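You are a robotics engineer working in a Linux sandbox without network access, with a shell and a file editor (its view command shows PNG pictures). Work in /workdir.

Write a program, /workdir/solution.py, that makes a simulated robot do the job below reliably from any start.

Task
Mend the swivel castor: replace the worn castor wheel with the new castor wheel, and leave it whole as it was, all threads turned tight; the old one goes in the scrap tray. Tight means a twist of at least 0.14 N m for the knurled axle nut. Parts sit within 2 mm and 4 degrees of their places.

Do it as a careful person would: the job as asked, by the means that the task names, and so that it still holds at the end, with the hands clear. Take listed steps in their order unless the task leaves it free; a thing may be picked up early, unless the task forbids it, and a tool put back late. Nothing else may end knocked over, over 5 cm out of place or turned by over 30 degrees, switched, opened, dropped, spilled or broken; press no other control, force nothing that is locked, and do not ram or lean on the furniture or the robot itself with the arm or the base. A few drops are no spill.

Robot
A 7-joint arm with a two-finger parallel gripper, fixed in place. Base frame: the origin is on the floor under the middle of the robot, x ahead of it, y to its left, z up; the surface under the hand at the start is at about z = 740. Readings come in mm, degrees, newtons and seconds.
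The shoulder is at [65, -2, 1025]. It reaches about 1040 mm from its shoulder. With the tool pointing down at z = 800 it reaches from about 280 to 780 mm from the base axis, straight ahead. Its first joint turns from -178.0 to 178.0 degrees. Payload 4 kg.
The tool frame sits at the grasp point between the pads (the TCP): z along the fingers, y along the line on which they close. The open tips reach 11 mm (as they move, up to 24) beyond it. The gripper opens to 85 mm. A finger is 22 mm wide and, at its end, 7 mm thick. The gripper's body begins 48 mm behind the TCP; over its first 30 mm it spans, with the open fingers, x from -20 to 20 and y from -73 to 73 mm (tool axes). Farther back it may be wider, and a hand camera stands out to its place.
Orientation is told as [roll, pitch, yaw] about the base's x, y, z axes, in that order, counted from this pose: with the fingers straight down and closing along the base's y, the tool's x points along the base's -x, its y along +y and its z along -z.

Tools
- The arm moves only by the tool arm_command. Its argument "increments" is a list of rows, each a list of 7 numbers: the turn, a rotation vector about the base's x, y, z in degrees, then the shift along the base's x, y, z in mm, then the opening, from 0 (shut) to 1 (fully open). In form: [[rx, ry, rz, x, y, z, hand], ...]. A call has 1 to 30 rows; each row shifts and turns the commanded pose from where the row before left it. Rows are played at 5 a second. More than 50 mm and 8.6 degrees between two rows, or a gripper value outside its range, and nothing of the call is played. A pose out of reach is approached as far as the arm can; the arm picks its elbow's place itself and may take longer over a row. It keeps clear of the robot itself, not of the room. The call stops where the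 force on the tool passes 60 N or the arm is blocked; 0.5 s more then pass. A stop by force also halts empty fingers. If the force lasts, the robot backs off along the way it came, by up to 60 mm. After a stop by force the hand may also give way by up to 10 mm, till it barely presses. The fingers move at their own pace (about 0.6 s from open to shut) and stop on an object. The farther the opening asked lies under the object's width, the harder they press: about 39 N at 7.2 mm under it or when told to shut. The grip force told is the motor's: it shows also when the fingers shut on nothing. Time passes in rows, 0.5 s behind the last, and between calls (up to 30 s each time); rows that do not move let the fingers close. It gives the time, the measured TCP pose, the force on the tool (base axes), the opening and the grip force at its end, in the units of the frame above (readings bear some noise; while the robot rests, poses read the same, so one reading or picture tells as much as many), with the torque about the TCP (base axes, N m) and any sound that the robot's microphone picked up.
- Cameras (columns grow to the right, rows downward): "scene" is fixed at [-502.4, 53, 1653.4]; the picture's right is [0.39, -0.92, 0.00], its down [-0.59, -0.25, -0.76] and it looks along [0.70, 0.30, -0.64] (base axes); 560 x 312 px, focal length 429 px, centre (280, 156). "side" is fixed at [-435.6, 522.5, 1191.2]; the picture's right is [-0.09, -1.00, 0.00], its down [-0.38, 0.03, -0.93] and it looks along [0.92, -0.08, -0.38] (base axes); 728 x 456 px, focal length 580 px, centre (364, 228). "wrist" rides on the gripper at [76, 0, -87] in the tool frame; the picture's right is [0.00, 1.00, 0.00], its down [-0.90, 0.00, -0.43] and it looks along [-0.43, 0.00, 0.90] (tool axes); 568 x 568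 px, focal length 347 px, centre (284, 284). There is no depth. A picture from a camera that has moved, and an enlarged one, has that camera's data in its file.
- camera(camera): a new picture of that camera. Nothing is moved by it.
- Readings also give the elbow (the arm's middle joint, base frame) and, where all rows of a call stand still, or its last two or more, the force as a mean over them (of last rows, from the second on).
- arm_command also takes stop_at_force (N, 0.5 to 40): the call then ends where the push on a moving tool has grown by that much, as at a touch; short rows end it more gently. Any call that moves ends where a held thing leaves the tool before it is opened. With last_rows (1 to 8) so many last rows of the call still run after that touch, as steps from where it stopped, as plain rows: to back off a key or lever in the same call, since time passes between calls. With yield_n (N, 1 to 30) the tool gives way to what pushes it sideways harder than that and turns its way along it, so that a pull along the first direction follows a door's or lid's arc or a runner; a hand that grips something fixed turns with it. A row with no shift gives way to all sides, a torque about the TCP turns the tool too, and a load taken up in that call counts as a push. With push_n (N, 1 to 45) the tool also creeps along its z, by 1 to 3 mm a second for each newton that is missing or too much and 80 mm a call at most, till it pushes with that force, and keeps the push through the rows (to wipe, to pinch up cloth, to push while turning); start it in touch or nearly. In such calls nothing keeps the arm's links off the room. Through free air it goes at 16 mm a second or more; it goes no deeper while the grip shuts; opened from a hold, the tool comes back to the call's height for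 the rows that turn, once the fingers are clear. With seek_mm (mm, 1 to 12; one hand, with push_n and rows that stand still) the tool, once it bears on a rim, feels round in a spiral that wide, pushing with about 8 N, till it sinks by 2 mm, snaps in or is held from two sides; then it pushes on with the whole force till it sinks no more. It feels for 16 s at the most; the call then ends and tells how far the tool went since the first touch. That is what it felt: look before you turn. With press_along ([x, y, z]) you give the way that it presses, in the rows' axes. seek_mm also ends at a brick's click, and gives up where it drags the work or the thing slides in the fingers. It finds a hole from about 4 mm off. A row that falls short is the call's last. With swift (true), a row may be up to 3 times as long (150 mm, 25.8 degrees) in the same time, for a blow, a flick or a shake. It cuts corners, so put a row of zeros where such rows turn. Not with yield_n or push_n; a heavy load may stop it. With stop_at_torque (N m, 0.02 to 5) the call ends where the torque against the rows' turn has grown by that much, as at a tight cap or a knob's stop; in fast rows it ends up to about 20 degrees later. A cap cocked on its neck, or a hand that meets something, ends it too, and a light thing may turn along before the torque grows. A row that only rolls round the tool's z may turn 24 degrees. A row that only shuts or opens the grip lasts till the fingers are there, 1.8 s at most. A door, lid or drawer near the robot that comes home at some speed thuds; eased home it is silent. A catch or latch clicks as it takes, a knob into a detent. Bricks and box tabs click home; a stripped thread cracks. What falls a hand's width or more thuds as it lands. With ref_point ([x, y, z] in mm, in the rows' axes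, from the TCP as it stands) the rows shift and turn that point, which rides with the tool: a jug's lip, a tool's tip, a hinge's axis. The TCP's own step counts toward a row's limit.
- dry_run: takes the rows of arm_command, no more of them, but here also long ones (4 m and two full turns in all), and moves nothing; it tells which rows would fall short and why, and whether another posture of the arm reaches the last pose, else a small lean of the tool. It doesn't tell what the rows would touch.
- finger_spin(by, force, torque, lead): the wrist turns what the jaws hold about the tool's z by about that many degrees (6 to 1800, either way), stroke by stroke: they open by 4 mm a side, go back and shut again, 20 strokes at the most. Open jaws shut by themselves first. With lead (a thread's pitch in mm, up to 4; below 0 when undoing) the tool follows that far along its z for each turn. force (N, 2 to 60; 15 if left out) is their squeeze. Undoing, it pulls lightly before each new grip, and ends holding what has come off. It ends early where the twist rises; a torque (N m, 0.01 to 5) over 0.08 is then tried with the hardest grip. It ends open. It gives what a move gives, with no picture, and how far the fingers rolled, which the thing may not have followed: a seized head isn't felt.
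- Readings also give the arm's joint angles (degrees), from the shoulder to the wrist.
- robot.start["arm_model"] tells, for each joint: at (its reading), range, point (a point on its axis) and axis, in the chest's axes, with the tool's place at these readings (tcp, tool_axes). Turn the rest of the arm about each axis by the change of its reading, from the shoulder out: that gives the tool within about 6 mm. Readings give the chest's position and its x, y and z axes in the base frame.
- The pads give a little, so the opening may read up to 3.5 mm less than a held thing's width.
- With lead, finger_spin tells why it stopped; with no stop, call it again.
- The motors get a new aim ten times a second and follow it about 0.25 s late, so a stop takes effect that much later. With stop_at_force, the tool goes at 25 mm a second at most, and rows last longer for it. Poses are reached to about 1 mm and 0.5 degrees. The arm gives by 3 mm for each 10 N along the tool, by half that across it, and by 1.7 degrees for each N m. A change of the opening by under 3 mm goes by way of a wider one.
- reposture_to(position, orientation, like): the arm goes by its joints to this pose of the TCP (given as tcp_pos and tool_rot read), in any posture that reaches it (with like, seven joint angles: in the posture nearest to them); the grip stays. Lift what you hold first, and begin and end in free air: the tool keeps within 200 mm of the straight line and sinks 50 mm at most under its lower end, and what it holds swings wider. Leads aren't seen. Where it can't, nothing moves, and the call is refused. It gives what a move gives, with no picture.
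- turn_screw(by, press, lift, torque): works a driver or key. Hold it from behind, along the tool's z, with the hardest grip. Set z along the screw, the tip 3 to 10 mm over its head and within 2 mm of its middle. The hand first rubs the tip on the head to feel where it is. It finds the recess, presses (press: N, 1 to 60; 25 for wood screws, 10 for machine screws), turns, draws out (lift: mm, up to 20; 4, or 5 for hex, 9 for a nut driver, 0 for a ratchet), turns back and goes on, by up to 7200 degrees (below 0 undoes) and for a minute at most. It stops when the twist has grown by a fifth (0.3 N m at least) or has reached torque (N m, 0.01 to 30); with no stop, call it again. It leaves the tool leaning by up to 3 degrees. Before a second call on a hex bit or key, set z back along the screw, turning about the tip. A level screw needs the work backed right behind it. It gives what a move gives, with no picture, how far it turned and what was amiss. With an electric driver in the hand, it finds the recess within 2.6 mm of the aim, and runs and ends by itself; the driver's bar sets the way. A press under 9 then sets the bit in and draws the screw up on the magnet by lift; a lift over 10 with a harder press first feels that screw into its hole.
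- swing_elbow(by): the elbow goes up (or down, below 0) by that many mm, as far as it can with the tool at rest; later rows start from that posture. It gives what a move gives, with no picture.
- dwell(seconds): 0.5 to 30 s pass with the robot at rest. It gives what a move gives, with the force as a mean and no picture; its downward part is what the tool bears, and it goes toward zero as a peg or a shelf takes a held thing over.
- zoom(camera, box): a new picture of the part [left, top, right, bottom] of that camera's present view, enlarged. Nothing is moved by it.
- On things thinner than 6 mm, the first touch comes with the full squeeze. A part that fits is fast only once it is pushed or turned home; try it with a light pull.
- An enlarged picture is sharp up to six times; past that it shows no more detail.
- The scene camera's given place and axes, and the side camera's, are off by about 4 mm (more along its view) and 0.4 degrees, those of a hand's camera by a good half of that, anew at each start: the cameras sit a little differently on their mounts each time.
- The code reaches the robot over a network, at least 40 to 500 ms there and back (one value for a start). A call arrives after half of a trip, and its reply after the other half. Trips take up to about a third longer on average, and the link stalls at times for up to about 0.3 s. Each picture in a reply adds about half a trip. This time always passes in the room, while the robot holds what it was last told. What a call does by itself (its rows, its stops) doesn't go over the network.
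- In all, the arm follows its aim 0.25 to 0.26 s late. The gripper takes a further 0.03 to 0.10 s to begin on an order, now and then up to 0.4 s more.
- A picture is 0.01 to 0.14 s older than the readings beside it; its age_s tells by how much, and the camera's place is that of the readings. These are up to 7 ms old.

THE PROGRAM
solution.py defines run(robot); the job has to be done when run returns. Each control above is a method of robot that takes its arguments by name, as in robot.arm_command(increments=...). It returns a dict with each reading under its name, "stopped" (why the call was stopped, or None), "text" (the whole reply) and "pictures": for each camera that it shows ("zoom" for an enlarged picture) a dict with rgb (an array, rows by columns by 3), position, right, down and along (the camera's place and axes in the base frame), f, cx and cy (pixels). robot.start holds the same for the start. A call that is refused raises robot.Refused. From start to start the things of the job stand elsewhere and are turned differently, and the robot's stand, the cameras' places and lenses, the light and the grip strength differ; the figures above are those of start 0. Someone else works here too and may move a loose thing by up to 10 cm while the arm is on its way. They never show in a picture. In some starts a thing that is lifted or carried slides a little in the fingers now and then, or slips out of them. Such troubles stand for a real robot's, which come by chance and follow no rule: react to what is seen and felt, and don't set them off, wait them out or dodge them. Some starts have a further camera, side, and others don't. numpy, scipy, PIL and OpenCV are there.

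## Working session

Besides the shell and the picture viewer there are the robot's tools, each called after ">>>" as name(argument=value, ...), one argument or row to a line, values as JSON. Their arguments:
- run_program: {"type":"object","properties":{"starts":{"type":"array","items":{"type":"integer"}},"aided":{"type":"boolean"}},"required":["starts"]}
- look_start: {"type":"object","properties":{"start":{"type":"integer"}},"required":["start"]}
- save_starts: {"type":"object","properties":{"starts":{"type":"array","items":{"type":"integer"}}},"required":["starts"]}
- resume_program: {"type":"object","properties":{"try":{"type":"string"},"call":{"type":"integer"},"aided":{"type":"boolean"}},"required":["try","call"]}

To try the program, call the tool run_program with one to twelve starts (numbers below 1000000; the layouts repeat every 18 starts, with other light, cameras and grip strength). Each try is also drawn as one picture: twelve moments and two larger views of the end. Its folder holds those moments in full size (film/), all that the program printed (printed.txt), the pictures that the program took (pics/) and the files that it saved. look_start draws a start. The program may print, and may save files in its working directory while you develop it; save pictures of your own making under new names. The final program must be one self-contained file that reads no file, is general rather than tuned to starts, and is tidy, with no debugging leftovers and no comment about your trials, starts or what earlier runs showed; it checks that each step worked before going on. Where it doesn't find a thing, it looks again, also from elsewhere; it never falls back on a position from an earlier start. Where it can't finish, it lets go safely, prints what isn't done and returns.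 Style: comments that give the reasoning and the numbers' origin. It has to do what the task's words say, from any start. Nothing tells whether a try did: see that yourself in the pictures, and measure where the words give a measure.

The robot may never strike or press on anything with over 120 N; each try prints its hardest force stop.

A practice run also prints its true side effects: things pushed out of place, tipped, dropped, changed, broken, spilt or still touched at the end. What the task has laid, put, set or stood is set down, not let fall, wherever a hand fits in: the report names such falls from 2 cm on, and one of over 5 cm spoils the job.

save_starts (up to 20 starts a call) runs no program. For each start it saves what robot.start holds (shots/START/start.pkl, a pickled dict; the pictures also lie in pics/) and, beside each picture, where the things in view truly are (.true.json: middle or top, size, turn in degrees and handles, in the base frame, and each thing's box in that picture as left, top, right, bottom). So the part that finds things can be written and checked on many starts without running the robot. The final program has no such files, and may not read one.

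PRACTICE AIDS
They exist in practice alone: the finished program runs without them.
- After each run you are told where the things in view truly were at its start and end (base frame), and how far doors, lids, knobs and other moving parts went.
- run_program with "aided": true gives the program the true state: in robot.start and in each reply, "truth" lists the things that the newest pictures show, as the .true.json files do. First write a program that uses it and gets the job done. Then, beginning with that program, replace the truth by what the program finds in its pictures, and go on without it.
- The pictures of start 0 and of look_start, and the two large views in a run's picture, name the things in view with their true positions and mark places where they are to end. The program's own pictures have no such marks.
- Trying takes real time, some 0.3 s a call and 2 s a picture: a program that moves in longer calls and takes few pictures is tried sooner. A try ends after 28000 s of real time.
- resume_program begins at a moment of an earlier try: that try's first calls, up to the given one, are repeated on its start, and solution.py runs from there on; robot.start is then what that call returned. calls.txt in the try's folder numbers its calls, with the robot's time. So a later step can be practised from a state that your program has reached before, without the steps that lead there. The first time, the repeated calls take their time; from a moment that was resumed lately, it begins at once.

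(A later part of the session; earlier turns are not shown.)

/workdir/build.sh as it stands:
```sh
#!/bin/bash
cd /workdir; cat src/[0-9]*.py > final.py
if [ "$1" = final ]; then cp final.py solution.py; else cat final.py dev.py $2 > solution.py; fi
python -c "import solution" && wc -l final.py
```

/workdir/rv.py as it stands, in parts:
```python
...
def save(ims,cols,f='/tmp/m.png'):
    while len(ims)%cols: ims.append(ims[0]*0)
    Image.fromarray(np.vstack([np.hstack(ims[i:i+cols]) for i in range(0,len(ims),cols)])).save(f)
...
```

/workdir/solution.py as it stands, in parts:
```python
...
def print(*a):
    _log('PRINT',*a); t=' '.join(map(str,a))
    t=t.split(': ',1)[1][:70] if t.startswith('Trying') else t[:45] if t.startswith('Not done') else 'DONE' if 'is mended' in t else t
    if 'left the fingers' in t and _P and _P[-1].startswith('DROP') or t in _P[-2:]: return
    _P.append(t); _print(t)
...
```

```bash
cd /workdir && ./build.sh final; awk 'length>120' solution.py; grep -n -i -E "truth|open\(|pickle|json|debug|trial|todo|imwrite|sleep" solution.py; cp -r src src_v8; md5sum solution.py; sed -n '/---- the nut and the cap/,/def press_cap/p' solution.py
```

```text
1544 final.py
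e0f0cd71a3422b0ebb50b94812c69ad2  solution.py
    # ---- the nut and the cap

    def jerk(self, grasp, by, lap):
        """Weak fingers just slip round a tight nut. A fresh grip and a jerk still gain a degree or
        two if the pads lie flat on the knurl, so a lap goes through the 30 degrees in which that repeats."""
        for turn in range(lap % 6, 30, 6):
            self.arm.jaws(NUT.opening)
            self.arm.move(grasp, rotation(turn * UP) @ self.upright)
            self.arm.jaws(0)
            self.arm.twist(by)

    def loosen(self):
        arm, grasp = self.arm, self.arm.aim
        for lap in range(20):
            self.jerk(grasp, -JERK, lap)
            if arm.undoes_freely(TIGHT):
                break
        arm.jaws(NUT.opening)
        arm.settle(grasp, self.upright)

    def unscrew(self, pose):
        # A nut that has dropped onto the thread's start catches there till it is turned in a little.
        if pose.top[2] > self.seat(NUT).top[2] + PITCH * (THREAD_TURNS - 1):
            self.arm.spin(90, force=30, lead=PITCH, torque=TIGHT)
        else:
            self.loosen()
        for _ in range(4):          # a call of finger_spin makes two to three turns
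            stop = self.arm.spin(-1800, force=30, lead=-PITCH, torque=0.5)
            if stop:
                break
        if "come off" not in stop:
            self.arm.jaws(NUT.opening)
            raise Setback(f"the nut doesn't come off: {stop or 'it goes on turning'}")

    def screw_home(self):
        """Runs the held nut down till it is tight, and measures the twist that it takes."""
        arm = self.arm
        arm.held, self.where[NUT] = None, self.seat(NUT)
        rolled = 0
        for _ in range(5):
            stop = arm.spin(1800, force=30, lead=PITCH, torque=1.25 * TIGHT)
            rolled += arm.reply.get("fingers rolled", 0)
            if stop or rolled > 360 * (THREAD_TURNS + 1):      # a weak grip slips before it stops
                break
        # The rest is done by hand, in steps that add at most 0.25 N m. Weak fingers slip round
        # the nut and bite once in 30 degrees, so the last joint needs that much travel.
        grasp = arm.aim
        arm.jaws(NUT.opening)
        arm.move(grasp, self.upright)
        arm.jaws(0)
        readings, twist = [], 0.0
        while twist < SEATED and len(readings) < 100:
            readings.append(arm.twist(0.4))
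            twist = max(twist, sum(readings[-3:]) / 3)          # single readings scatter by 0.02
        if TIGHT <= twist < SEATED:
            for lap in range(6):        # the twist grows by 0.008 a degree, so few degrees are left
                self.jerk(grasp, JERK, lap)
        arm.jaws(NUT.opening)
        arm.rise(self.top[2] + 40)
        if twist < TIGHT:
            raise Setback(f"the nut has taken only {twist:.2f} N m")
        print(f"The nut is tightened with {twist:.2f} N m.")

    def press_cap(self):
```

>>> run_program(
  starts=[5003,5004,5005,5006,5007,5008,5009,5010,5011,5012,5013,5014],
  aided=false,
)

```text
start 5003: the program ran to its end; ended at 1137 s after 538 calls; force stops 0; side effects: none; picture: runs/054_start5003/film.png
truly, at the start (base frame, mm): new castor wheel middle [520.0, 66.0, 754.0], turned -115.0 degrees; thread guard middle [630.0, -50.0, 803.0], turned -90.0 degrees; hub cap middle [630.0, -50.0, 817.0], turned -90.0 degrees; worn castor wheel middle [630.0, -50.0, 783.0], turned -90.0 degrees; castor scrap top [610.0, -261.0, 744.0], turned -102.0 degrees; scrap tray middle [610.0, -261.0, 756.0], turned -102.0 degrees
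truly, at the end (base frame, mm): new castor wheel middle [630.0, -49.0, 783.0], turned -115.0 degrees; thread guard middle [629.0, -50.0, 803.0], turned -75.0 degrees; hub cap middle [630.0, -50.0, 817.0], turned -89.0 degrees; worn castor wheel middle [612.0, -253.0, 758.0], turned -90.0 degrees; castor scrap top [610.0, -261.0, 744.0], turned -102.0 degrees; scrap tray middle [610.0, -261.0, 756.0], turned -102.0 degrees; castor leaflet middle [908.0, 4.0, 873.0], turned -89.0 degrees; purple gift box middle [630.0, 305.0, 757.0], turned -90.0 degrees
Trying to take off the bearing: the bearing has left the fingers.
The nut is tightened with 0.27 N m.
The castor is mended and the worn wheel is in the scrap tray.

start 5004: the program ran to its end; ended at 946 s after 424 calls; force stops 0; side effects: none; picture: runs/054_start5004/film.png
truly, at the start (base frame, mm): new castor wheel middle [143.0, 557.0, 754.0], turned -125.0 degrees; thread guard middle [300.0, 480.0, 803.0], turned 0.0 degrees; hub cap middle [300.0, 480.0, 817.0], turned 0.0 degrees; worn castor wheel middle [300.0, 480.0, 783.0], turned 0.0 degrees; castor scrap top [507.0, 436.0, 744.0], turned 19.0 degrees
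truly, at the end (base frame, mm): new castor wheel middle [300.0, 479.0, 783.0], turned -125.0 degrees; thread guard middle [301.0, 480.0, 803.0], turned 0.0 degrees; hub cap middle [300.0, 480.0, 817.0], turned 0.0 degrees; worn castor wheel middle [502.0, 438.0, 758.0], turned -1.0 degrees; castor scrap top [507.0, 436.0, 744.0], turned 19.0 degrees; scrap tray middle [507.0, 436.0, 756.0], turned 19.0 degrees; castor leaflet middle [407.0, 777.0, 873.0], turned 2.0 degrees; purple gift box middle [-55.0, 480.0, 757.0], turned 0.0 degrees
The nut is tightened with 0.26 N m.
The castor is mended and the worn wheel is in the scrap tray.

start 5005: the program ran to its end; ended at 928 s after 422 calls; force stops 0; side effects: none; picture: runs/054_start5005/film.png
truly, at the start (base frame, mm): new castor wheel middle [690.0, 96.0, 754.0], turned -31.0 degrees; thread guard middle [680.0, -50.0, 803.0], turned -90.0 degrees; hub cap middle [680.0, -50.0, 817.0], turned -90.0 degrees; worn castor wheel middle [680.0, -50.0, 783.0], turned -90.0 degrees; castor scrap top [723.0, -283.0, 744.0], turned -105.0 degrees; scrap tray middle [723.0, -283.0, 756.0], turned -105.0 degrees
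truly, at the end (base frame, mm): new castor wheel middle [681.0, -49.0, 783.0], turned -31.0 degrees; thread guard middle [681.0, -50.0, 803.0], turned -90.0 degrees; hub cap middle [680.0, -50.0, 817.0], turned -60.0 degrees; worn castor wheel middle [722.0, -273.0, 758.0], turned -90.0 degrees; castor scrap top [722.0, -284.0, 744.0], turned -105.0 degrees; scrap tray middle [722.0, -284.0, 756.0], turned -105.0 degrees; castor leaflet middle [973.0, 22.0, 873.0], turned -86.0 degrees; purple gift box middle [680.0, 305.0, 757.0], turned -90.0 degrees
The nut is tightened with 0.28 N m.
The castor is mended and the worn wheel is in the scrap tray.

start 5006: the program ran to its end; ended at 1363 s after 612 calls; force stops 0; side effects: none; picture: runs/054_start5006/film.png
truly, at the start (base frame, mm): new castor wheel middle [412.0, -46.0, 754.0], turned -79.0 degrees; thread guard middle [530.0, 0.0, 803.0], turned -90.0 degrees; hub cap middle [530.0, 0.0, 817.0], turned -90.0 degrees; worn castor wheel middle [530.0, 0.0, 783.0], turned -90.0 degrees; castor scrap top [570.0, -200.0, 744.0], turned -97.0 degrees; purple gift box middle [530.0, 355.0, 757.0], turned -90.0 degrees; castor leaflet middle [814.0, -18.0, 873.0], turned -88.0 degrees; scrap tray middle [570.0, -200.0, 756.0], turned -97.0 degrees
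truly, at the end (base frame, mm): new castor wheel middle [530.0, 1.0, 783.0], turned -79.0 degrees; thread guard middle [531.0, 1.0, 803.0], turned -89.0 degrees; hub cap middle [530.0, 0.0, 817.0], turned -90.0 degrees; worn castor wheel middle [570.0, -196.0, 758.0], turned -90.0 degrees; castor scrap top [571.0, -200.0, 744.0], turned -97.0 degrees; scrap tray middle [571.0, -200.0, 756.0], turned -97.0 degrees; castor leaflet middle [814.0, -18.0, 873.0], turned -88.0 degrees; purple gift box middle [530.0, 355.0, 757.0], turned -90.0 degrees
The nut is tightened with 0.23 N m.
The castor is mended and the worn wheel is in the scrap tray.

start 5007: the program ran to its end; ended at 1054 s after 418 calls; force stops 0; side effects: none; picture: runs/054_start5007/film.png
truly, at the start (base frame, mm): new castor wheel middle [665.0, 132.0, 754.0], turned 95.0 degrees; thread guard middle [730.0, 0.0, 803.0], turned -90.0 degrees; hub cap middle [730.0, 0.0, 817.0], turned -90.0 degrees; worn castor wheel middle [730.0, 0.0, 783.0], turned -90.0 degrees; castor scrap top [749.0, -172.0, 744.0], turned -97.0 degrees
truly, at the end (base frame, mm): new castor wheel middle [730.0, 1.0, 783.0], turned 95.0 degrees; thread guard middle [731.0, 1.0, 803.0], turned -90.0 degrees; hub cap middle [730.0, 0.0, 817.0], turned -90.0 degrees; worn castor wheel middle [747.0, -168.0, 758.0], turned -90.0 degrees; castor scrap top [750.0, -172.0, 744.0], turned -97.0 degrees; scrap tray middle [750.0, -172.0, 756.0], turned -97.0 degrees; castor leaflet middle [1032.0, 18.0, 873.0], turned -86.0 degrees; purple gift box middle [730.0, 355.0, 757.0], turned -90.0 degrees
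The nut is tightened with 0.27 N m.
The castor is mended and the worn wheel is in the scrap tray.

start 5008: the program ran to its end; ended at 1092 s after 414 calls; force stops 0; side effects: none; picture: runs/054_start5008/film.png
truly, at the start (base frame, mm): new castor wheel middle [476.0, 232.0, 754.0], turned -83.0 degrees; thread guard middle [580.0, 50.0, 803.0], turned -90.0 degrees; hub cap middle [580.0, 50.0, 817.0], turned -90.0 degrees; worn castor wheel middle [580.0, 50.0, 783.0], turned -90.0 degrees; castor scrap top [561.0, -136.0, 744.0], turned -94.0 degrees; purple gift box middle [580.0, 405.0, 757.0], turned -90.0 degrees
truly, at the end (base frame, mm): new castor wheel middle [580.0, 49.0, 783.0], turned -98.0 degrees; thread guard middle [580.0, 51.0, 803.0], turned -90.0 degrees; hub cap middle [580.0, 50.0, 817.0], turned -90.0 degrees; worn castor wheel middle [562.0, -132.0, 758.0], turned -90.0 degrees; castor scrap top [561.0, -136.0, 744.0], turned -94.0 degrees; scrap tray middle [561.0, -136.0, 756.0], turned -94.0 degrees; castor leaflet middle [864.0, 106.0, 873.0], turned -89.0 degrees; purple gift box middle [580.0, 405.0, 757.0], turned -90.0 degrees
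The nut is tightened with 0.27 N m.
The castor is mended and the worn wheel is in the scrap tray.

start 5009: the program ran to its end; ended at 1038 s after 490 calls; force stops 0; side effects: none; picture: runs/054_start5009/film.png
truly, at the start (base frame, mm): new castor wheel middle [501.0, 125.0, 754.0], turned -60.0 degrees; thread guard middle [580.0, 0.0, 803.0], turned -90.0 degrees; hub cap middle [580.0, 0.0, 817.0], turned -90.0 degrees; worn castor wheel middle [580.0, 0.0, 783.0], turned -90.0 degrees; castor scrap top [678.0, -229.0, 744.0], turned -104.0 degrees
truly, at the end (base frame, mm): new castor wheel middle [579.0, 0.0, 783.0], turned -57.0 degrees; thread guard middle [581.0, 0.0, 803.0], turned -75.0 degrees; hub cap middle [580.0, 0.0, 817.0], turned -90.0 degrees; worn castor wheel middle [676.0, -226.0, 758.0], turned -90.0 degrees; castor scrap top [678.0, -229.0, 744.0], turned -104.0 degrees; castor leaflet middle [844.0, 127.0, 873.0], turned -93.0 degrees; scrap tray middle [678.0, -229.0, 756.0], turned -104.0 degrees; purple gift box middle [580.0, 355.0, 757.0], turned -90.0 degrees
The nut is tightened with 0.28 N m.
The castor is mended and the worn wheel is in the scrap tray.

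start 5010: the program ran to its end; ended at 1002 s after 405 calls; force stops 0; side effects: none; picture: runs/054_start5010/film.png
truly, at the start (base frame, mm): new castor wheel middle [534.0, 93.0, 754.0], turned -93.0 degrees; thread guard middle [630.0, -50.0, 803.0], turned -90.0 degrees; hub cap middle [630.0, -50.0, 817.0], turned -90.0 degrees; worn castor wheel middle [630.0, -50.0, 783.0], turned -90.0 degrees; castor scrap top [600.0, -264.0, 744.0], turned -87.0 degrees
truly, at the end (base frame, mm): new castor wheel middle [631.0, -50.0, 783.0], turned -94.0 degrees; thread guard middle [630.0, -49.0, 803.0], turned -82.0 degrees; hub cap middle [630.0, -50.0, 817.0], turned -90.0 degrees; worn castor wheel middle [600.0, -258.0, 758.0], turned -90.0 degrees; castor scrap top [600.0, -264.0, 744.0], turned -87.0 degrees; scrap tray middle [600.0, -264.0, 756.0], turned -87.0 degrees; castor leaflet middle [929.0, -49.0, 873.0], turned -87.0 degrees; purple gift box middle [630.0, 305.0, 757.0], turned -90.0 degrees
The nut is tightened with 0.31 N m.
The castor is mended and the worn wheel is in the scrap tray.

start 5011: the program ran to its end; ended at 1045 s after 472 calls; force stops 0; side effects: none; picture: runs/054_start5011/film.png
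truly, at the start (base frame, mm): new castor wheel middle [438.0, -3.0, 754.0], turned 66.0 degrees; thread guard middle [580.0, 0.0, 803.0], turned -90.0 degrees; hub cap middle [580.0, 0.0, 817.0], turned -90.0 degrees; worn castor wheel middle [580.0, 0.0, 783.0], turned -90.0 degrees; castor scrap top [645.0, -256.0, 744.0], turned -91.0 degrees; purple gift box middle [580.0, 355.0, 757.0], turned -90.0 degrees; pink gift box middle [508.0, 555.0, 757.0], turned -90.0 degrees
truly, at the end (base frame, mm): new castor wheel middle [580.0, -1.0, 783.0], turned 66.0 degrees; thread guard middle [581.0, 0.0, 803.0], turned -90.0 degrees; hub cap middle [580.0, 0.0, 817.0], turned -90.0 degrees; worn castor wheel middle [645.0, -249.0, 758.0], turned -90.0 degrees; castor scrap top [645.0, -256.0, 744.0], turned -91.0 degrees; castor leaflet middle [875.0, -51.0, 873.0], turned -87.0 degrees; scrap tray middle [645.0, -256.0, 756.0], turned -91.0 degrees; purple gift box middle [580.0, 355.0, 757.0], turned -90.0 degrees
The nut is tightened with 0.28 N m.
The castor is mended and the worn wheel is in the scrap tray.

start 5012: the program ran to its end; ended at 959 s after 398 calls; force stops 0; side effects: none; picture: runs/054_start5012/film.png
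truly, at the start (base frame, mm): new castor wheel middle [309.0, 571.0, 754.0], turned -97.0 degrees; thread guard middle [410.0, 481.0, 803.0], turned -45.0 degrees; hub cap middle [410.0, 481.0, 817.0], turned -45.0 degrees; worn castor wheel middle [410.0, 481.0, 783.0], turned -45.0 degrees; castor scrap top [615.0, 339.0, 744.0], turned -51.0 degrees; scrap tray middle [615.0, 339.0, 756.0], turned -51.0 degrees
truly, at the end (base frame, mm): new castor wheel middle [410.0, 481.0, 783.0], turned -96.0 degrees; thread guard middle [410.0, 481.0, 803.0], turned -46.0 degrees; hub cap middle [410.0, 481.0, 817.0], turned -30.0 degrees; worn castor wheel middle [610.0, 346.0, 758.0], turned -45.0 degrees; castor scrap top [615.0, 339.0, 744.0], turned -51.0 degrees; castor leaflet middle [631.0, 655.0, 873.0], turned -45.0 degrees; scrap tray middle [615.0, 339.0, 756.0], turned -51.0 degrees; purple gift box middle [159.0, 732.0, 757.0], turned -45.0 degrees
The nut is tightened with 0.26 N m.
The castor is mended and the worn wheel is in the scrap tray.

start 5013: the program ran to its end; ended at 959 s after 379 calls; force stops 0; side effects: none; picture: runs/054_start5013/film.png
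truly, at the start (base frame, mm): new castor wheel middle [567.0, 202.0, 754.0], turned -103.0 degrees; thread guard middle [580.0, 50.0, 803.0], turned -90.0 degrees; hub cap middle [580.0, 50.0, 817.0], turned -90.0 degrees; worn castor wheel middle [580.0, 50.0, 783.0], turned -90.0 degrees; castor scrap top [638.0, -133.0, 744.0], turned -96.0 degrees; purple gift box middle [580.0, 405.0, 757.0], turned -90.0 degrees
truly, at the end (base frame, mm): new castor wheel middle [580.0, 50.0, 783.0], turned -101.0 degrees; thread guard middle [580.0, 51.0, 803.0], turned -91.0 degrees; hub cap middle [580.0, 50.0, 817.0], turned -91.0 degrees; worn castor wheel middle [638.0, -128.0, 758.0], turned -90.0 degrees; castor scrap top [638.0, -133.0, 744.0], turned -96.0 degrees; scrap tray middle [638.0, -133.0, 756.0], turned -96.0 degrees; castor leaflet middle [882.0, 62.0, 873.0], turned -94.0 degrees; purple gift box middle [580.0, 405.0, 757.0], turned -90.0 degrees
The nut is tightened with 0.26 N m.
The castor is mended and the worn wheel is in the scrap tray.

start 5014: the program ran to its end; ended at 937 s after 411 calls; force stops 0; side effects: none; picture: runs/054_start5014/film.png
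truly, at the start (base frame, mm): new castor wheel middle [226.0, 527.0, 754.0], turned 110.0 degrees; thread guard middle [410.0, 481.0, 803.0], turned -45.0 degrees; hub cap middle [410.0, 481.0, 817.0], turned -45.0 degrees; worn castor wheel middle [410.0, 481.0, 783.0], turned -45.0 degrees; castor scrap top [615.0, 363.0, 744.0], turned -54.0 degrees; purple gift box middle [159.0, 732.0, 757.0], turned -45.0 degrees
truly, at the end (base frame, mm): new castor wheel middle [410.0, 480.0, 783.0], turned 110.0 degrees; thread guard middle [411.0, 481.0, 803.0], turned -46.0 degrees; hub cap middle [410.0, 481.0, 817.0], turned -46.0 degrees; worn castor wheel middle [613.0, 365.0, 758.0], turned -45.0 degrees; castor scrap top [615.0, 363.0, 744.0], turned -54.0 degrees; scrap tray middle [615.0, 363.0, 756.0], turned -54.0 degrees; castor leaflet middle [684.0, 633.0, 873.0], turned -51.0 degrees; purple gift box middle [159.0, 732.0, 757.0], turned -45.0 degrees
The nut is tightened with 0.26 N m.
The castor is mended and the worn wheel is in the scrap tray.
```

>>> run_program(
  starts=[5015,5016,5017,5018,5019,5020,70013,70014,70015,70016,70017,70018],
  aided=false,
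)

```text
start 5015: the program ran to its end; ended at 906 s after 403 calls; force stops 0; side effects: none; picture: runs/055_start5015/film.png
truly, at the start (base frame, mm): new castor wheel middle [619.0, 137.0, 754.0], turned 28.0 degrees; thread guard middle [630.0, 0.0, 803.0], turned -90.0 degrees; hub cap middle [630.0, 0.0, 817.0], turned -90.0 degrees; worn castor wheel middle [630.0, 0.0, 783.0], turned -90.0 degrees; castor scrap top [659.0, -221.0, 744.0], turned -102.0 degrees
truly, at the end (base frame, mm): new castor wheel middle [631.0, 0.0, 783.0], turned 28.0 degrees; thread guard middle [630.0, 1.0, 803.0], turned -92.0 degrees; hub cap middle [630.0, 0.0, 817.0], turned -90.0 degrees; worn castor wheel middle [661.0, -214.0, 758.0], turned -90.0 degrees; castor scrap top [659.0, -221.0, 744.0], turned -102.0 degrees; castor leaflet middle [906.0, -2.0, 873.0], turned -91.0 degrees; scrap tray middle [659.0, -221.0, 756.0], turned -102.0 degrees; purple gift box middle [630.0, 355.0, 757.0], turned -90.0 degrees
The nut is tightened with 0.25 N m.
The castor is mended and the worn wheel is in the scrap tray.

start 5016: the program ran to its end; ended at 921 s after 401 calls; force stops 0; side effects: none; picture: runs/055_start5016/film.png
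truly, at the start (base frame, mm): new castor wheel middle [642.0, 100.0, 754.0], turned 166.0 degrees; thread guard middle [680.0, -50.0, 803.0], turned -90.0 degrees; hub cap middle [680.0, -50.0, 817.0], turned -90.0 degrees; worn castor wheel middle [680.0, -50.0, 783.0], turned -90.0 degrees; castor scrap top [648.0, -251.0, 744.0], turned -101.0 degrees; pink gift box middle [608.0, 505.0, 757.0], turned -90.0 degrees; purple gift box middle [680.0, 305.0, 757.0], turned -90.0 degrees
truly, at the end (base frame, mm): new castor wheel middle [680.0, -50.0, 783.0], turned 166.0 degrees; thread guard middle [681.0, -50.0, 803.0], turned -90.0 degrees; hub cap middle [680.0, -50.0, 817.0], turned -90.0 degrees; worn castor wheel middle [650.0, -246.0, 758.0], turned -89.0 degrees; castor scrap top [649.0, -251.0, 744.0], turned -101.0 degrees; scrap tray middle [649.0, -251.0, 756.0], turned -101.0 degrees; castor leaflet middle [984.0, -32.0, 873.0], turned -89.0 degrees; purple gift box middle [680.0, 305.0, 757.0], turned -90.0 degrees
The nut is tightened with 0.25 N m.
The castor is mended and the worn wheel is in the scrap tray.

start 5017: the program ran to its end; ended at 884 s after 385 calls; force stops 0; side effects: none; picture: runs/055_start5017/film.png
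truly, at the start (base frame, mm): new castor wheel middle [612.0, 202.0, 754.0], turned -72.0 degrees; thread guard middle [630.0, 50.0, 803.0], turned -90.0 degrees; hub cap middle [630.0, 50.0, 817.0], turned -90.0 degrees; worn castor wheel middle [630.0, 50.0, 783.0], turned -90.0 degrees; castor scrap top [728.0, -164.0, 744.0], turned -73.0 degrees
truly, at the end (base frame, mm): new castor wheel middle [630.0, 50.0, 783.0], turned -72.0 degrees; thread guard middle [630.0, 50.0, 803.0], turned -90.0 degrees; hub cap middle [630.0, 50.0, 817.0], turned -90.0 degrees; worn castor wheel middle [726.0, -158.0, 758.0], turned -90.0 degrees; castor scrap top [728.0, -164.0, 744.0], turned -73.0 degrees; scrap tray middle [728.0, -164.0, 756.0], turned -73.0 degrees; castor leaflet middle [943.0, 80.0, 873.0], turned -92.0 degrees; purple gift box middle [630.0, 405.0, 757.0], turned -90.0 degrees
The nut is tightened with 0.25 N m.
The castor is mended and the worn wheel is in the scrap tray.

start 5018: the program ran to its end; ended at 1460 s after 644 calls; force stops 0; side effects: none; picture: runs/055_start5018/film.png
truly, at the start (base frame, mm): new castor wheel middle [643.0, 105.0, 754.0], turned 49.0 degrees; thread guard middle [630.0, -50.0, 803.0], turned -90.0 degrees; hub cap middle [630.0, -50.0, 817.0], turned -90.0 degrees; worn castor wheel middle [630.0, -50.0, 783.0], turned -90.0 degrees; castor scrap top [682.0, -250.0, 744.0], turned -65.0 degrees; purple gift box middle [630.0, 305.0, 757.0], turned -90.0 degrees
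truly, at the end (base frame, mm): new castor wheel middle [630.0, -50.0, 783.0], turned -163.0 degrees; thread guard middle [630.0, -50.0, 803.0], turned -90.0 degrees; hub cap middle [630.0, -50.0, 817.0], turned -90.0 degrees; worn castor wheel middle [681.0, -244.0, 758.0], turned -90.0 degrees; castor scrap top [682.0, -250.0, 744.0], turned -65.0 degrees; scrap tray middle [682.0, -250.0, 756.0], turned -65.0 degrees; castor leaflet middle [926.0, -16.0, 873.0], turned -88.0 degrees; purple gift box middle [630.0, 305.0, 757.0], turned -90.0 degrees
The nut is tightened with 0.24 N m.
The castor is mended and the worn wheel is in the scrap tray.

start 5019: the program ran to its end; ended at 888 s after 374 calls; force stops 0; side effects: none; picture: runs/055_start5019/film.png
truly, at the start (base frame, mm): new castor wheel middle [589.0, 210.0, 754.0], turned 6.0 degrees; thread guard middle [630.0, 50.0, 803.0], turned -90.0 degrees; hub cap middle [630.0, 50.0, 817.0], turned -90.0 degrees; worn castor wheel middle [630.0, 50.0, 783.0], turned -90.0 degrees; castor scrap top [692.0, -189.0, 744.0], turned -93.0 degrees; scrap tray middle [692.0, -189.0, 756.0], turned -93.0 degrees
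truly, at the end (base frame, mm): new castor wheel middle [631.0, 50.0, 783.0], turned 6.0 degrees; thread guard middle [630.0, 51.0, 803.0], turned -91.0 degrees; hub cap middle [630.0, 50.0, 817.0], turned -90.0 degrees; worn castor wheel middle [694.0, -182.0, 758.0], turned -90.0 degrees; castor scrap top [693.0, -189.0, 744.0], turned -93.0 degrees; castor leaflet middle [877.0, 156.0, 873.0], turned -87.0 degrees; scrap tray middle [693.0, -189.0, 756.0], turned -93.0 degrees; purple gift box middle [630.0, 405.0, 757.0], turned -90.0 degrees
The nut is tightened with 0.25 N m.
The castor is mended and the worn wheel is in the scrap tray.

start 5020: the program ran to its end; ended at 1284 s after 619 calls; force stops 0; side effects: none; picture: runs/055_start5020/film.png
truly, at the start (base frame, mm): new castor wheel middle [551.0, 188.0, 754.0], turned 110.0 degrees; thread guard middle [580.0, 50.0, 803.0], turned -90.0 degrees; hub cap middle [580.0, 50.0, 817.0], turned -90.0 degrees; worn castor wheel middle [580.0, 50.0, 783.0], turned -90.0 degrees; castor scrap top [609.0, -152.0, 744.0], turned -111.0 degrees; purple gift box middle [580.0, 405.0, 757.0], turned -90.0 degrees; pink gift box middle [508.0, 605.0, 757.0], turned -90.0 degrees
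truly, at the end (base frame, mm): new castor wheel middle [580.0, 50.0, 783.0], turned 110.0 degrees; thread guard middle [581.0, 51.0, 803.0], turned -90.0 degrees; hub cap middle [580.0, 50.0, 817.0], turned -91.0 degrees; worn castor wheel middle [610.0, -147.0, 758.0], turned -90.0 degrees; castor scrap top [609.0, -152.0, 744.0], turned -111.0 degrees; scrap tray middle [609.0, -152.0, 756.0], turned -111.0 degrees; castor leaflet middle [859.0, 156.0, 873.0], turned -84.0 degrees; purple gift box middle [580.0, 405.0, 757.0], turned -90.0 degrees
The nut is tightened with 0.21 N m.
The castor is mended and the worn wheel is in the scrap tray.

start 70013: the program ran to its end; ended at 981 s after 418 calls; force stops 0; side effects: none; picture: runs/055_start70013/film.png
truly, at the start (base frame, mm): new castor wheel middle [619.0, 137.0, 754.0], turned 28.0 degrees; thread guard middle [630.0, 0.0, 803.0], turned -90.0 degrees; hub cap middle [630.0, 0.0, 817.0], turned -90.0 degrees; worn castor wheel middle [630.0, 0.0, 783.0], turned -90.0 degrees; castor scrap top [659.0, -221.0, 744.0], turned -102.0 degrees; scrap tray middle [659.0, -221.0, 756.0], turned -102.0 degrees
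truly, at the end (base frame, mm): new castor wheel middle [630.0, 0.0, 783.0], turned 28.0 degrees; thread guard middle [631.0, 0.0, 803.0], turned -90.0 degrees; hub cap middle [630.0, 0.0, 817.0], turned -90.0 degrees; worn castor wheel middle [658.0, -216.0, 758.0], turned -89.0 degrees; castor scrap top [659.0, -221.0, 744.0], turned -102.0 degrees; castor leaflet middle [906.0, -2.0, 873.0], turned -91.0 degrees; scrap tray middle [659.0, -221.0, 756.0], turned -102.0 degrees; purple gift box middle [630.0, 355.0, 757.0], turned -90.0 degrees
The nut is tightened with 0.25 N m.
The castor is mended and the worn wheel is in the scrap tray.

start 70014: the program ran to its end; ended at 1040 s after 399 calls; force stops 0; side effects: none; picture: runs/055_start70014/film.png
truly, at the start (base frame, mm): new castor wheel middle [642.0, 100.0, 754.0], turned 166.0 degrees; thread guard middle [680.0, -50.0, 803.0], turned -90.0 degrees; hub cap middle [680.0, -50.0, 817.0], turned -90.0 degrees; worn castor wheel middle [680.0, -50.0, 783.0], turned -90.0 degrees; castor scrap top [649.0, -251.0, 744.0], turned -100.0 degrees
truly, at the end (base frame, mm): new castor wheel middle [680.0, -50.0, 783.0], turned 166.0 degrees; thread guard middle [680.0, -49.0, 803.0], turned -90.0 degrees; hub cap middle [680.0, -50.0, 817.0], turned -90.0 degrees; worn castor wheel middle [650.0, -248.0, 758.0], turned -90.0 degrees; castor scrap top [649.0, -251.0, 744.0], turned -100.0 degrees; scrap tray middle [649.0, -251.0, 756.0], turned -100.0 degrees; castor leaflet middle [984.0, -31.0, 873.0], turned -89.0 degrees; purple gift box middle [680.0, 305.0, 757.0], turned -90.0 degrees
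The nut is tightened with 0.25 N m.
The castor is mended and the worn wheel is in the scrap tray.

start 70015: the program ran to its end; ended at 1393 s after 621 calls; force stops 0; side effects: none; picture: runs/055_start70015/film.png
truly, at the start (base frame, mm): new castor wheel middle [612.0, 202.0, 754.0], turned -72.0 degrees; thread guard middle [630.0, 50.0, 803.0], turned -90.0 degrees; hub cap middle [630.0, 50.0, 817.0], turned -90.0 degrees; worn castor wheel middle [630.0, 50.0, 783.0], turned -90.0 degrees; castor scrap top [728.0, -164.0, 744.0], turned -73.0 degrees
truly, at the end (base frame, mm): new castor wheel middle [630.0, 50.0, 783.0], turned -72.0 degrees; thread guard middle [630.0, 51.0, 803.0], turned -90.0 degrees; hub cap middle [630.0, 50.0, 817.0], turned -91.0 degrees; worn castor wheel middle [723.0, -159.0, 758.0], turned -90.0 degrees; castor scrap top [726.0, -165.0, 744.0], turned -73.0 degrees; scrap tray middle [726.0, -165.0, 756.0], turned -73.0 degrees; castor leaflet middle [943.0, 80.0, 873.0], turned -92.0 degrees; purple gift box middle [630.0, 405.0, 757.0], turned -90.0 degrees
The nut is tightened with 0.22 N m.
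The castor is mended and the worn wheel is in the scrap tray.

start 70016: the program ran to its end; ended at 976 s after 415 calls; force stops 0; side effects: none; picture: runs/055_start70016/film.png
truly, at the start (base frame, mm): new castor wheel middle [643.0, 105.0, 754.0], turned 49.0 degrees; thread guard middle [630.0, -50.0, 803.0], turned -90.0 degrees; hub cap middle [630.0, -50.0, 817.0], turned -90.0 degrees; worn castor wheel middle [630.0, -50.0, 783.0], turned -90.0 degrees; castor scrap top [682.0, -251.0, 744.0], turned -65.0 degrees; purple gift box middle [630.0, 305.0, 757.0], turned -90.0 degrees; pink gift box middle [558.0, 505.0, 757.0], turned -90.0 degrees
truly, at the end (base frame, mm): new castor wheel middle [630.0, -51.0, 783.0], turned 48.0 degrees; thread guard middle [630.0, -50.0, 803.0], turned -90.0 degrees; hub cap middle [630.0, -50.0, 817.0], turned -90.0 degrees; worn castor wheel middle [681.0, -244.0, 758.0], turned -90.0 degrees; castor scrap top [682.0, -251.0, 744.0], turned -65.0 degrees; scrap tray middle [682.0, -251.0, 756.0], turned -65.0 degrees; castor leaflet middle [926.0, -16.0, 873.0], turned -88.0 degrees; purple gift box middle [630.0, 305.0, 757.0], turned -90.0 degrees
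The nut is tightened with 0.25 N m.
The castor is mended and the worn wheel is in the scrap tray.

start 70017: the program ran to its end; ended at 974 s after 431 calls; force stops 0; side effects: none; picture: runs/055_start70017/film.png
truly, at the start (base frame, mm): new castor wheel middle [589.0, 210.0, 754.0], turned 6.0 degrees; thread guard middle [630.0, 50.0, 803.0], turned -90.0 degrees; hub cap middle [630.0, 50.0, 817.0], turned -90.0 degrees; worn castor wheel middle [630.0, 50.0, 783.0], turned -90.0 degrees; castor scrap top [692.0, -189.0, 744.0], turned -93.0 degrees; castor leaflet middle [877.0, 156.0, 873.0], turned -87.0 degrees; purple gift box middle [630.0, 405.0, 757.0], turned -90.0 degrees
truly, at the end (base frame, mm): new castor wheel middle [629.0, 50.0, 783.0], turned 150.0 degrees; thread guard middle [630.0, 51.0, 803.0], turned -91.0 degrees; hub cap middle [630.0, 50.0, 817.0], turned -90.0 degrees; worn castor wheel middle [692.0, -182.0, 758.0], turned -90.0 degrees; castor scrap top [692.0, -189.0, 744.0], turned -93.0 degrees; castor leaflet middle [877.0, 156.0, 873.0], turned -87.0 degrees; scrap tray middle [692.0, -189.0, 756.0], turned -93.0 degrees; purple gift box middle [630.0, 405.0, 757.0], turned -90.0 degrees
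The nut is tightened with 0.28 N m.
The castor is mended and the worn wheel is in the scrap tray.

start 70018: the program ran to its end; ended at 968 s after 388 calls; force stops 0; side effects: none; picture: runs/055_start70018/film.png
truly, at the start (base frame, mm): new castor wheel middle [551.0, 188.0, 754.0], turned 110.0 degrees; thread guard middle [580.0, 50.0, 803.0], turned -90.0 degrees; hub cap middle [580.0, 50.0, 817.0], turned -90.0 degrees; worn castor wheel middle [580.0, 50.0, 783.0], turned -90.0 degrees; castor scrap top [609.0, -152.0, 744.0], turned -111.0 degrees; scrap tray middle [609.0, -152.0, 756.0], turned -111.0 degrees
truly, at the end (base frame, mm): new castor wheel middle [580.0, 51.0, 783.0], turned 110.0 degrees; thread guard middle [580.0, 51.0, 803.0], turned -90.0 degrees; hub cap middle [580.0, 50.0, 817.0], turned -90.0 degrees; worn castor wheel middle [610.0, -148.0, 758.0], turned -90.0 degrees; castor scrap top [609.0, -152.0, 744.0], turned -111.0 degrees; scrap tray middle [609.0, -152.0, 756.0], turned -111.0 degrees; castor leaflet middle [859.0, 156.0, 873.0], turned -84.0 degrees; purple gift box middle [580.0, 405.0, 757.0], turned -90.0 degrees
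The nut is tightened with 0.26 N m.
The castor is mended and the worn wheel is in the scrap tray.
```

```bash
cd /workdir; md5sum solution.py runs/055_start70018/solution.py runs/054_start5003/solution.py; python - <<'E'
from PIL import Image
import glob
fs=sorted(glob.glob('runs/05[45]_start*/film.png'))
M=Image.new('RGB',(1800,1200))
for i,f in enumerate(fs): M.paste(Image.open(f).crop((810,630,1110,930)),((i%6)*300,(i//6)*300))
M.save('/tmp/ends2.png'); print(len(fs))
M=Image.new('RGB',(1280,1200))
for i,n in enumerate((5018,70017)): M.paste(Image.open(f'runs/055_start{n}/film.png').crop((0,0,1280,600)),(0,600*i))
M.save('/tmp/two.png')
E
```

```text
e0f0cd71a3422b0ebb50b94812c69ad2  solution.py
e0f0cd71a3422b0ebb50b94812c69ad2  runs/055_start70018/solution.py
e0f0cd71a3422b0ebb50b94812c69ad2  runs/054_start5003/solution.py
24
```

View /tmp/ends2.png

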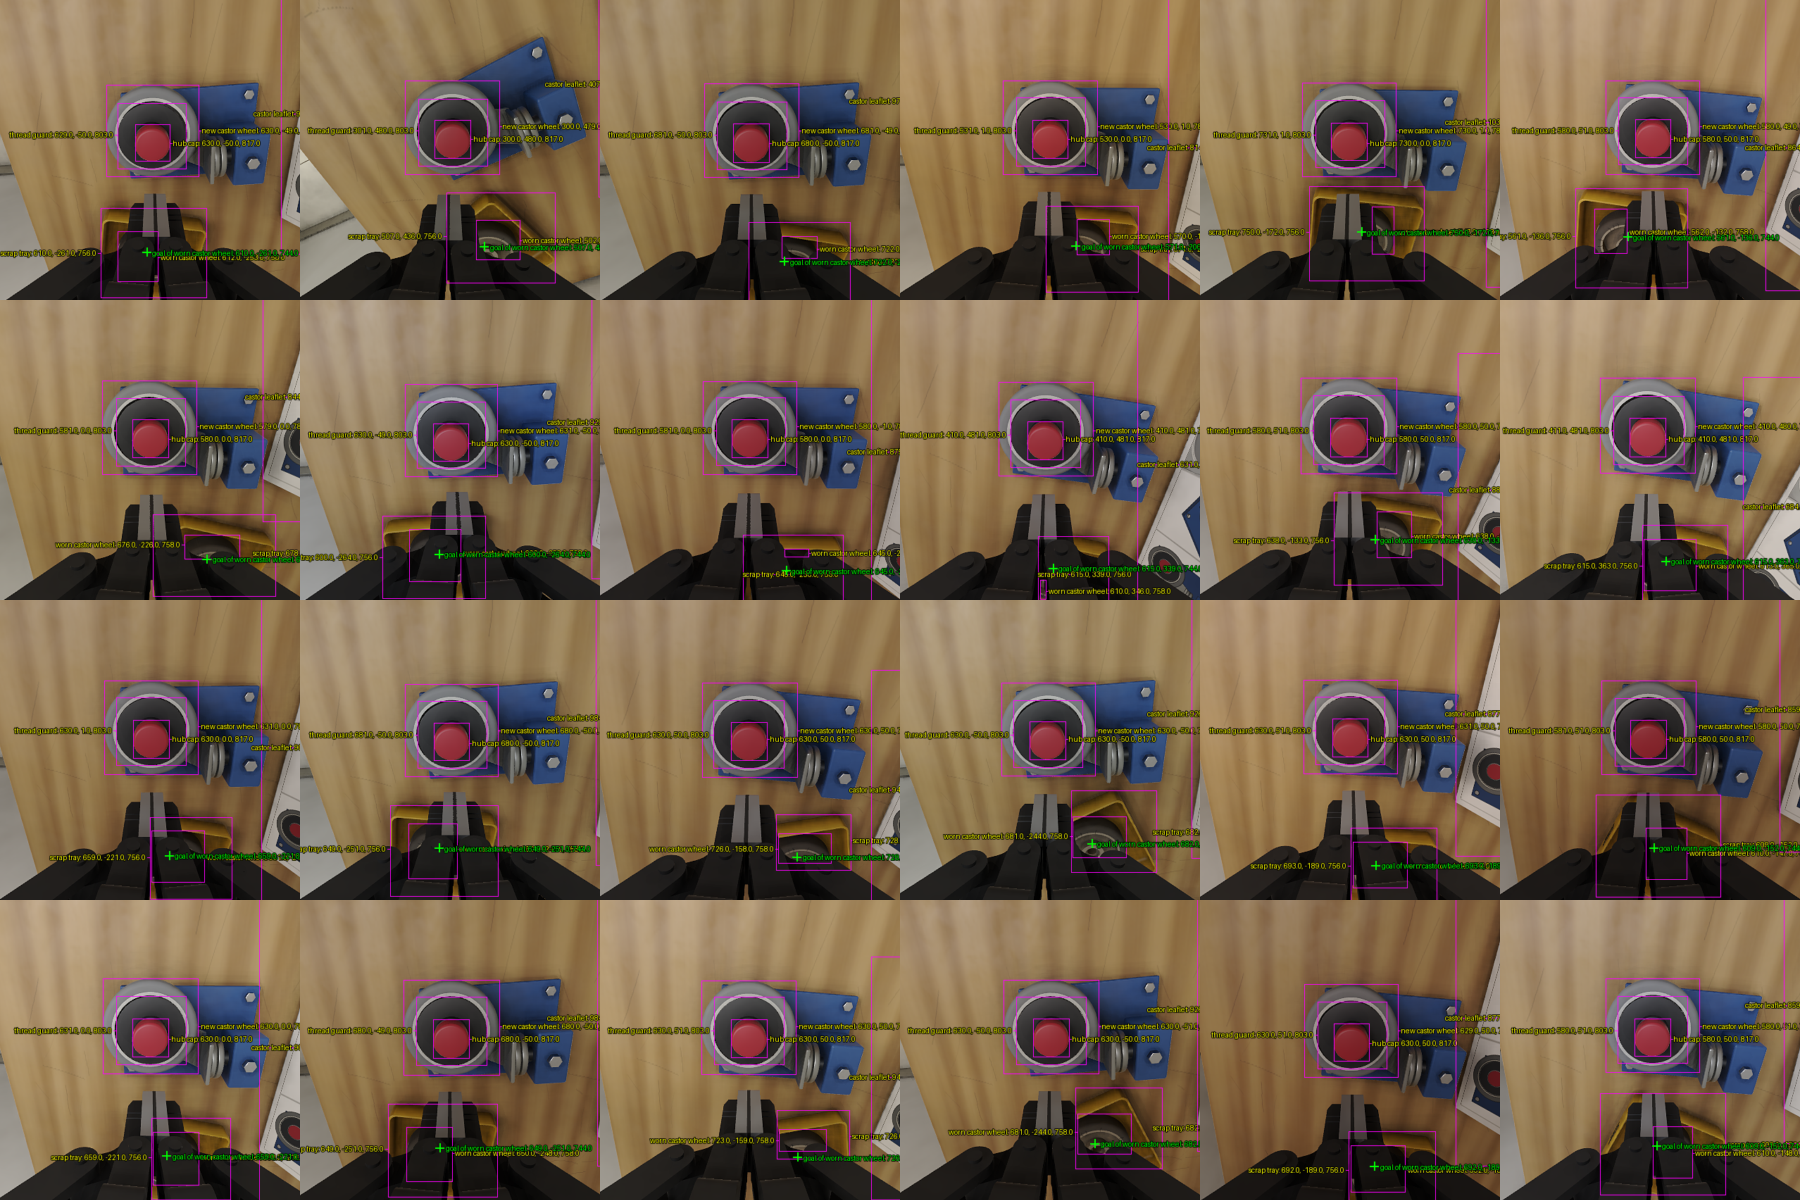

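View /tmp/two.png

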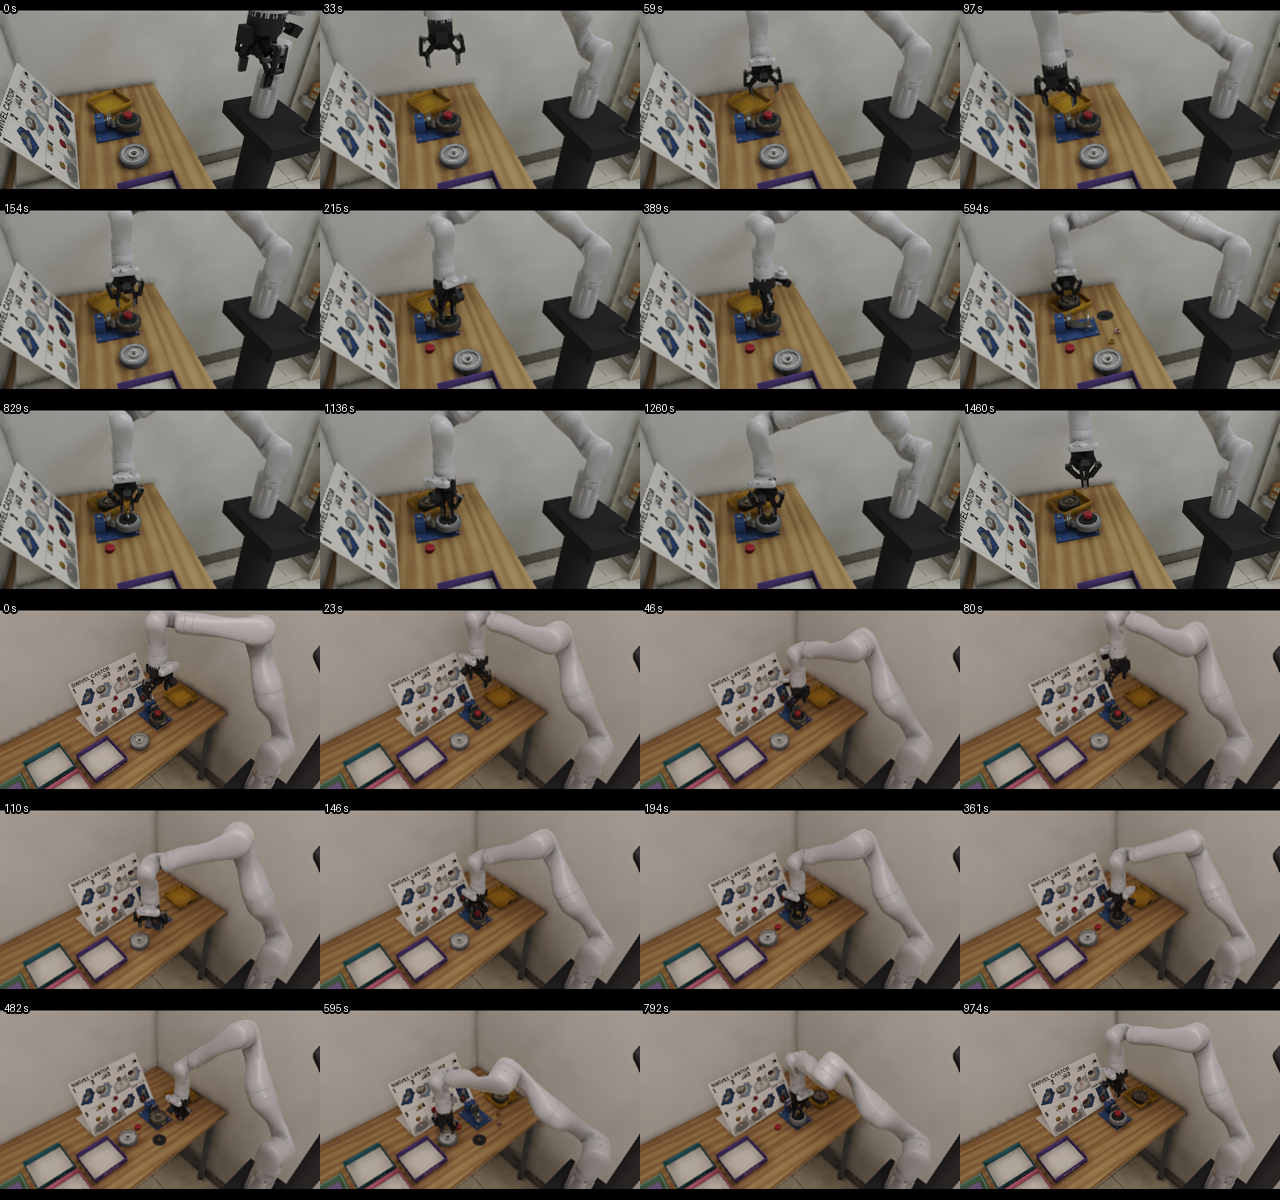

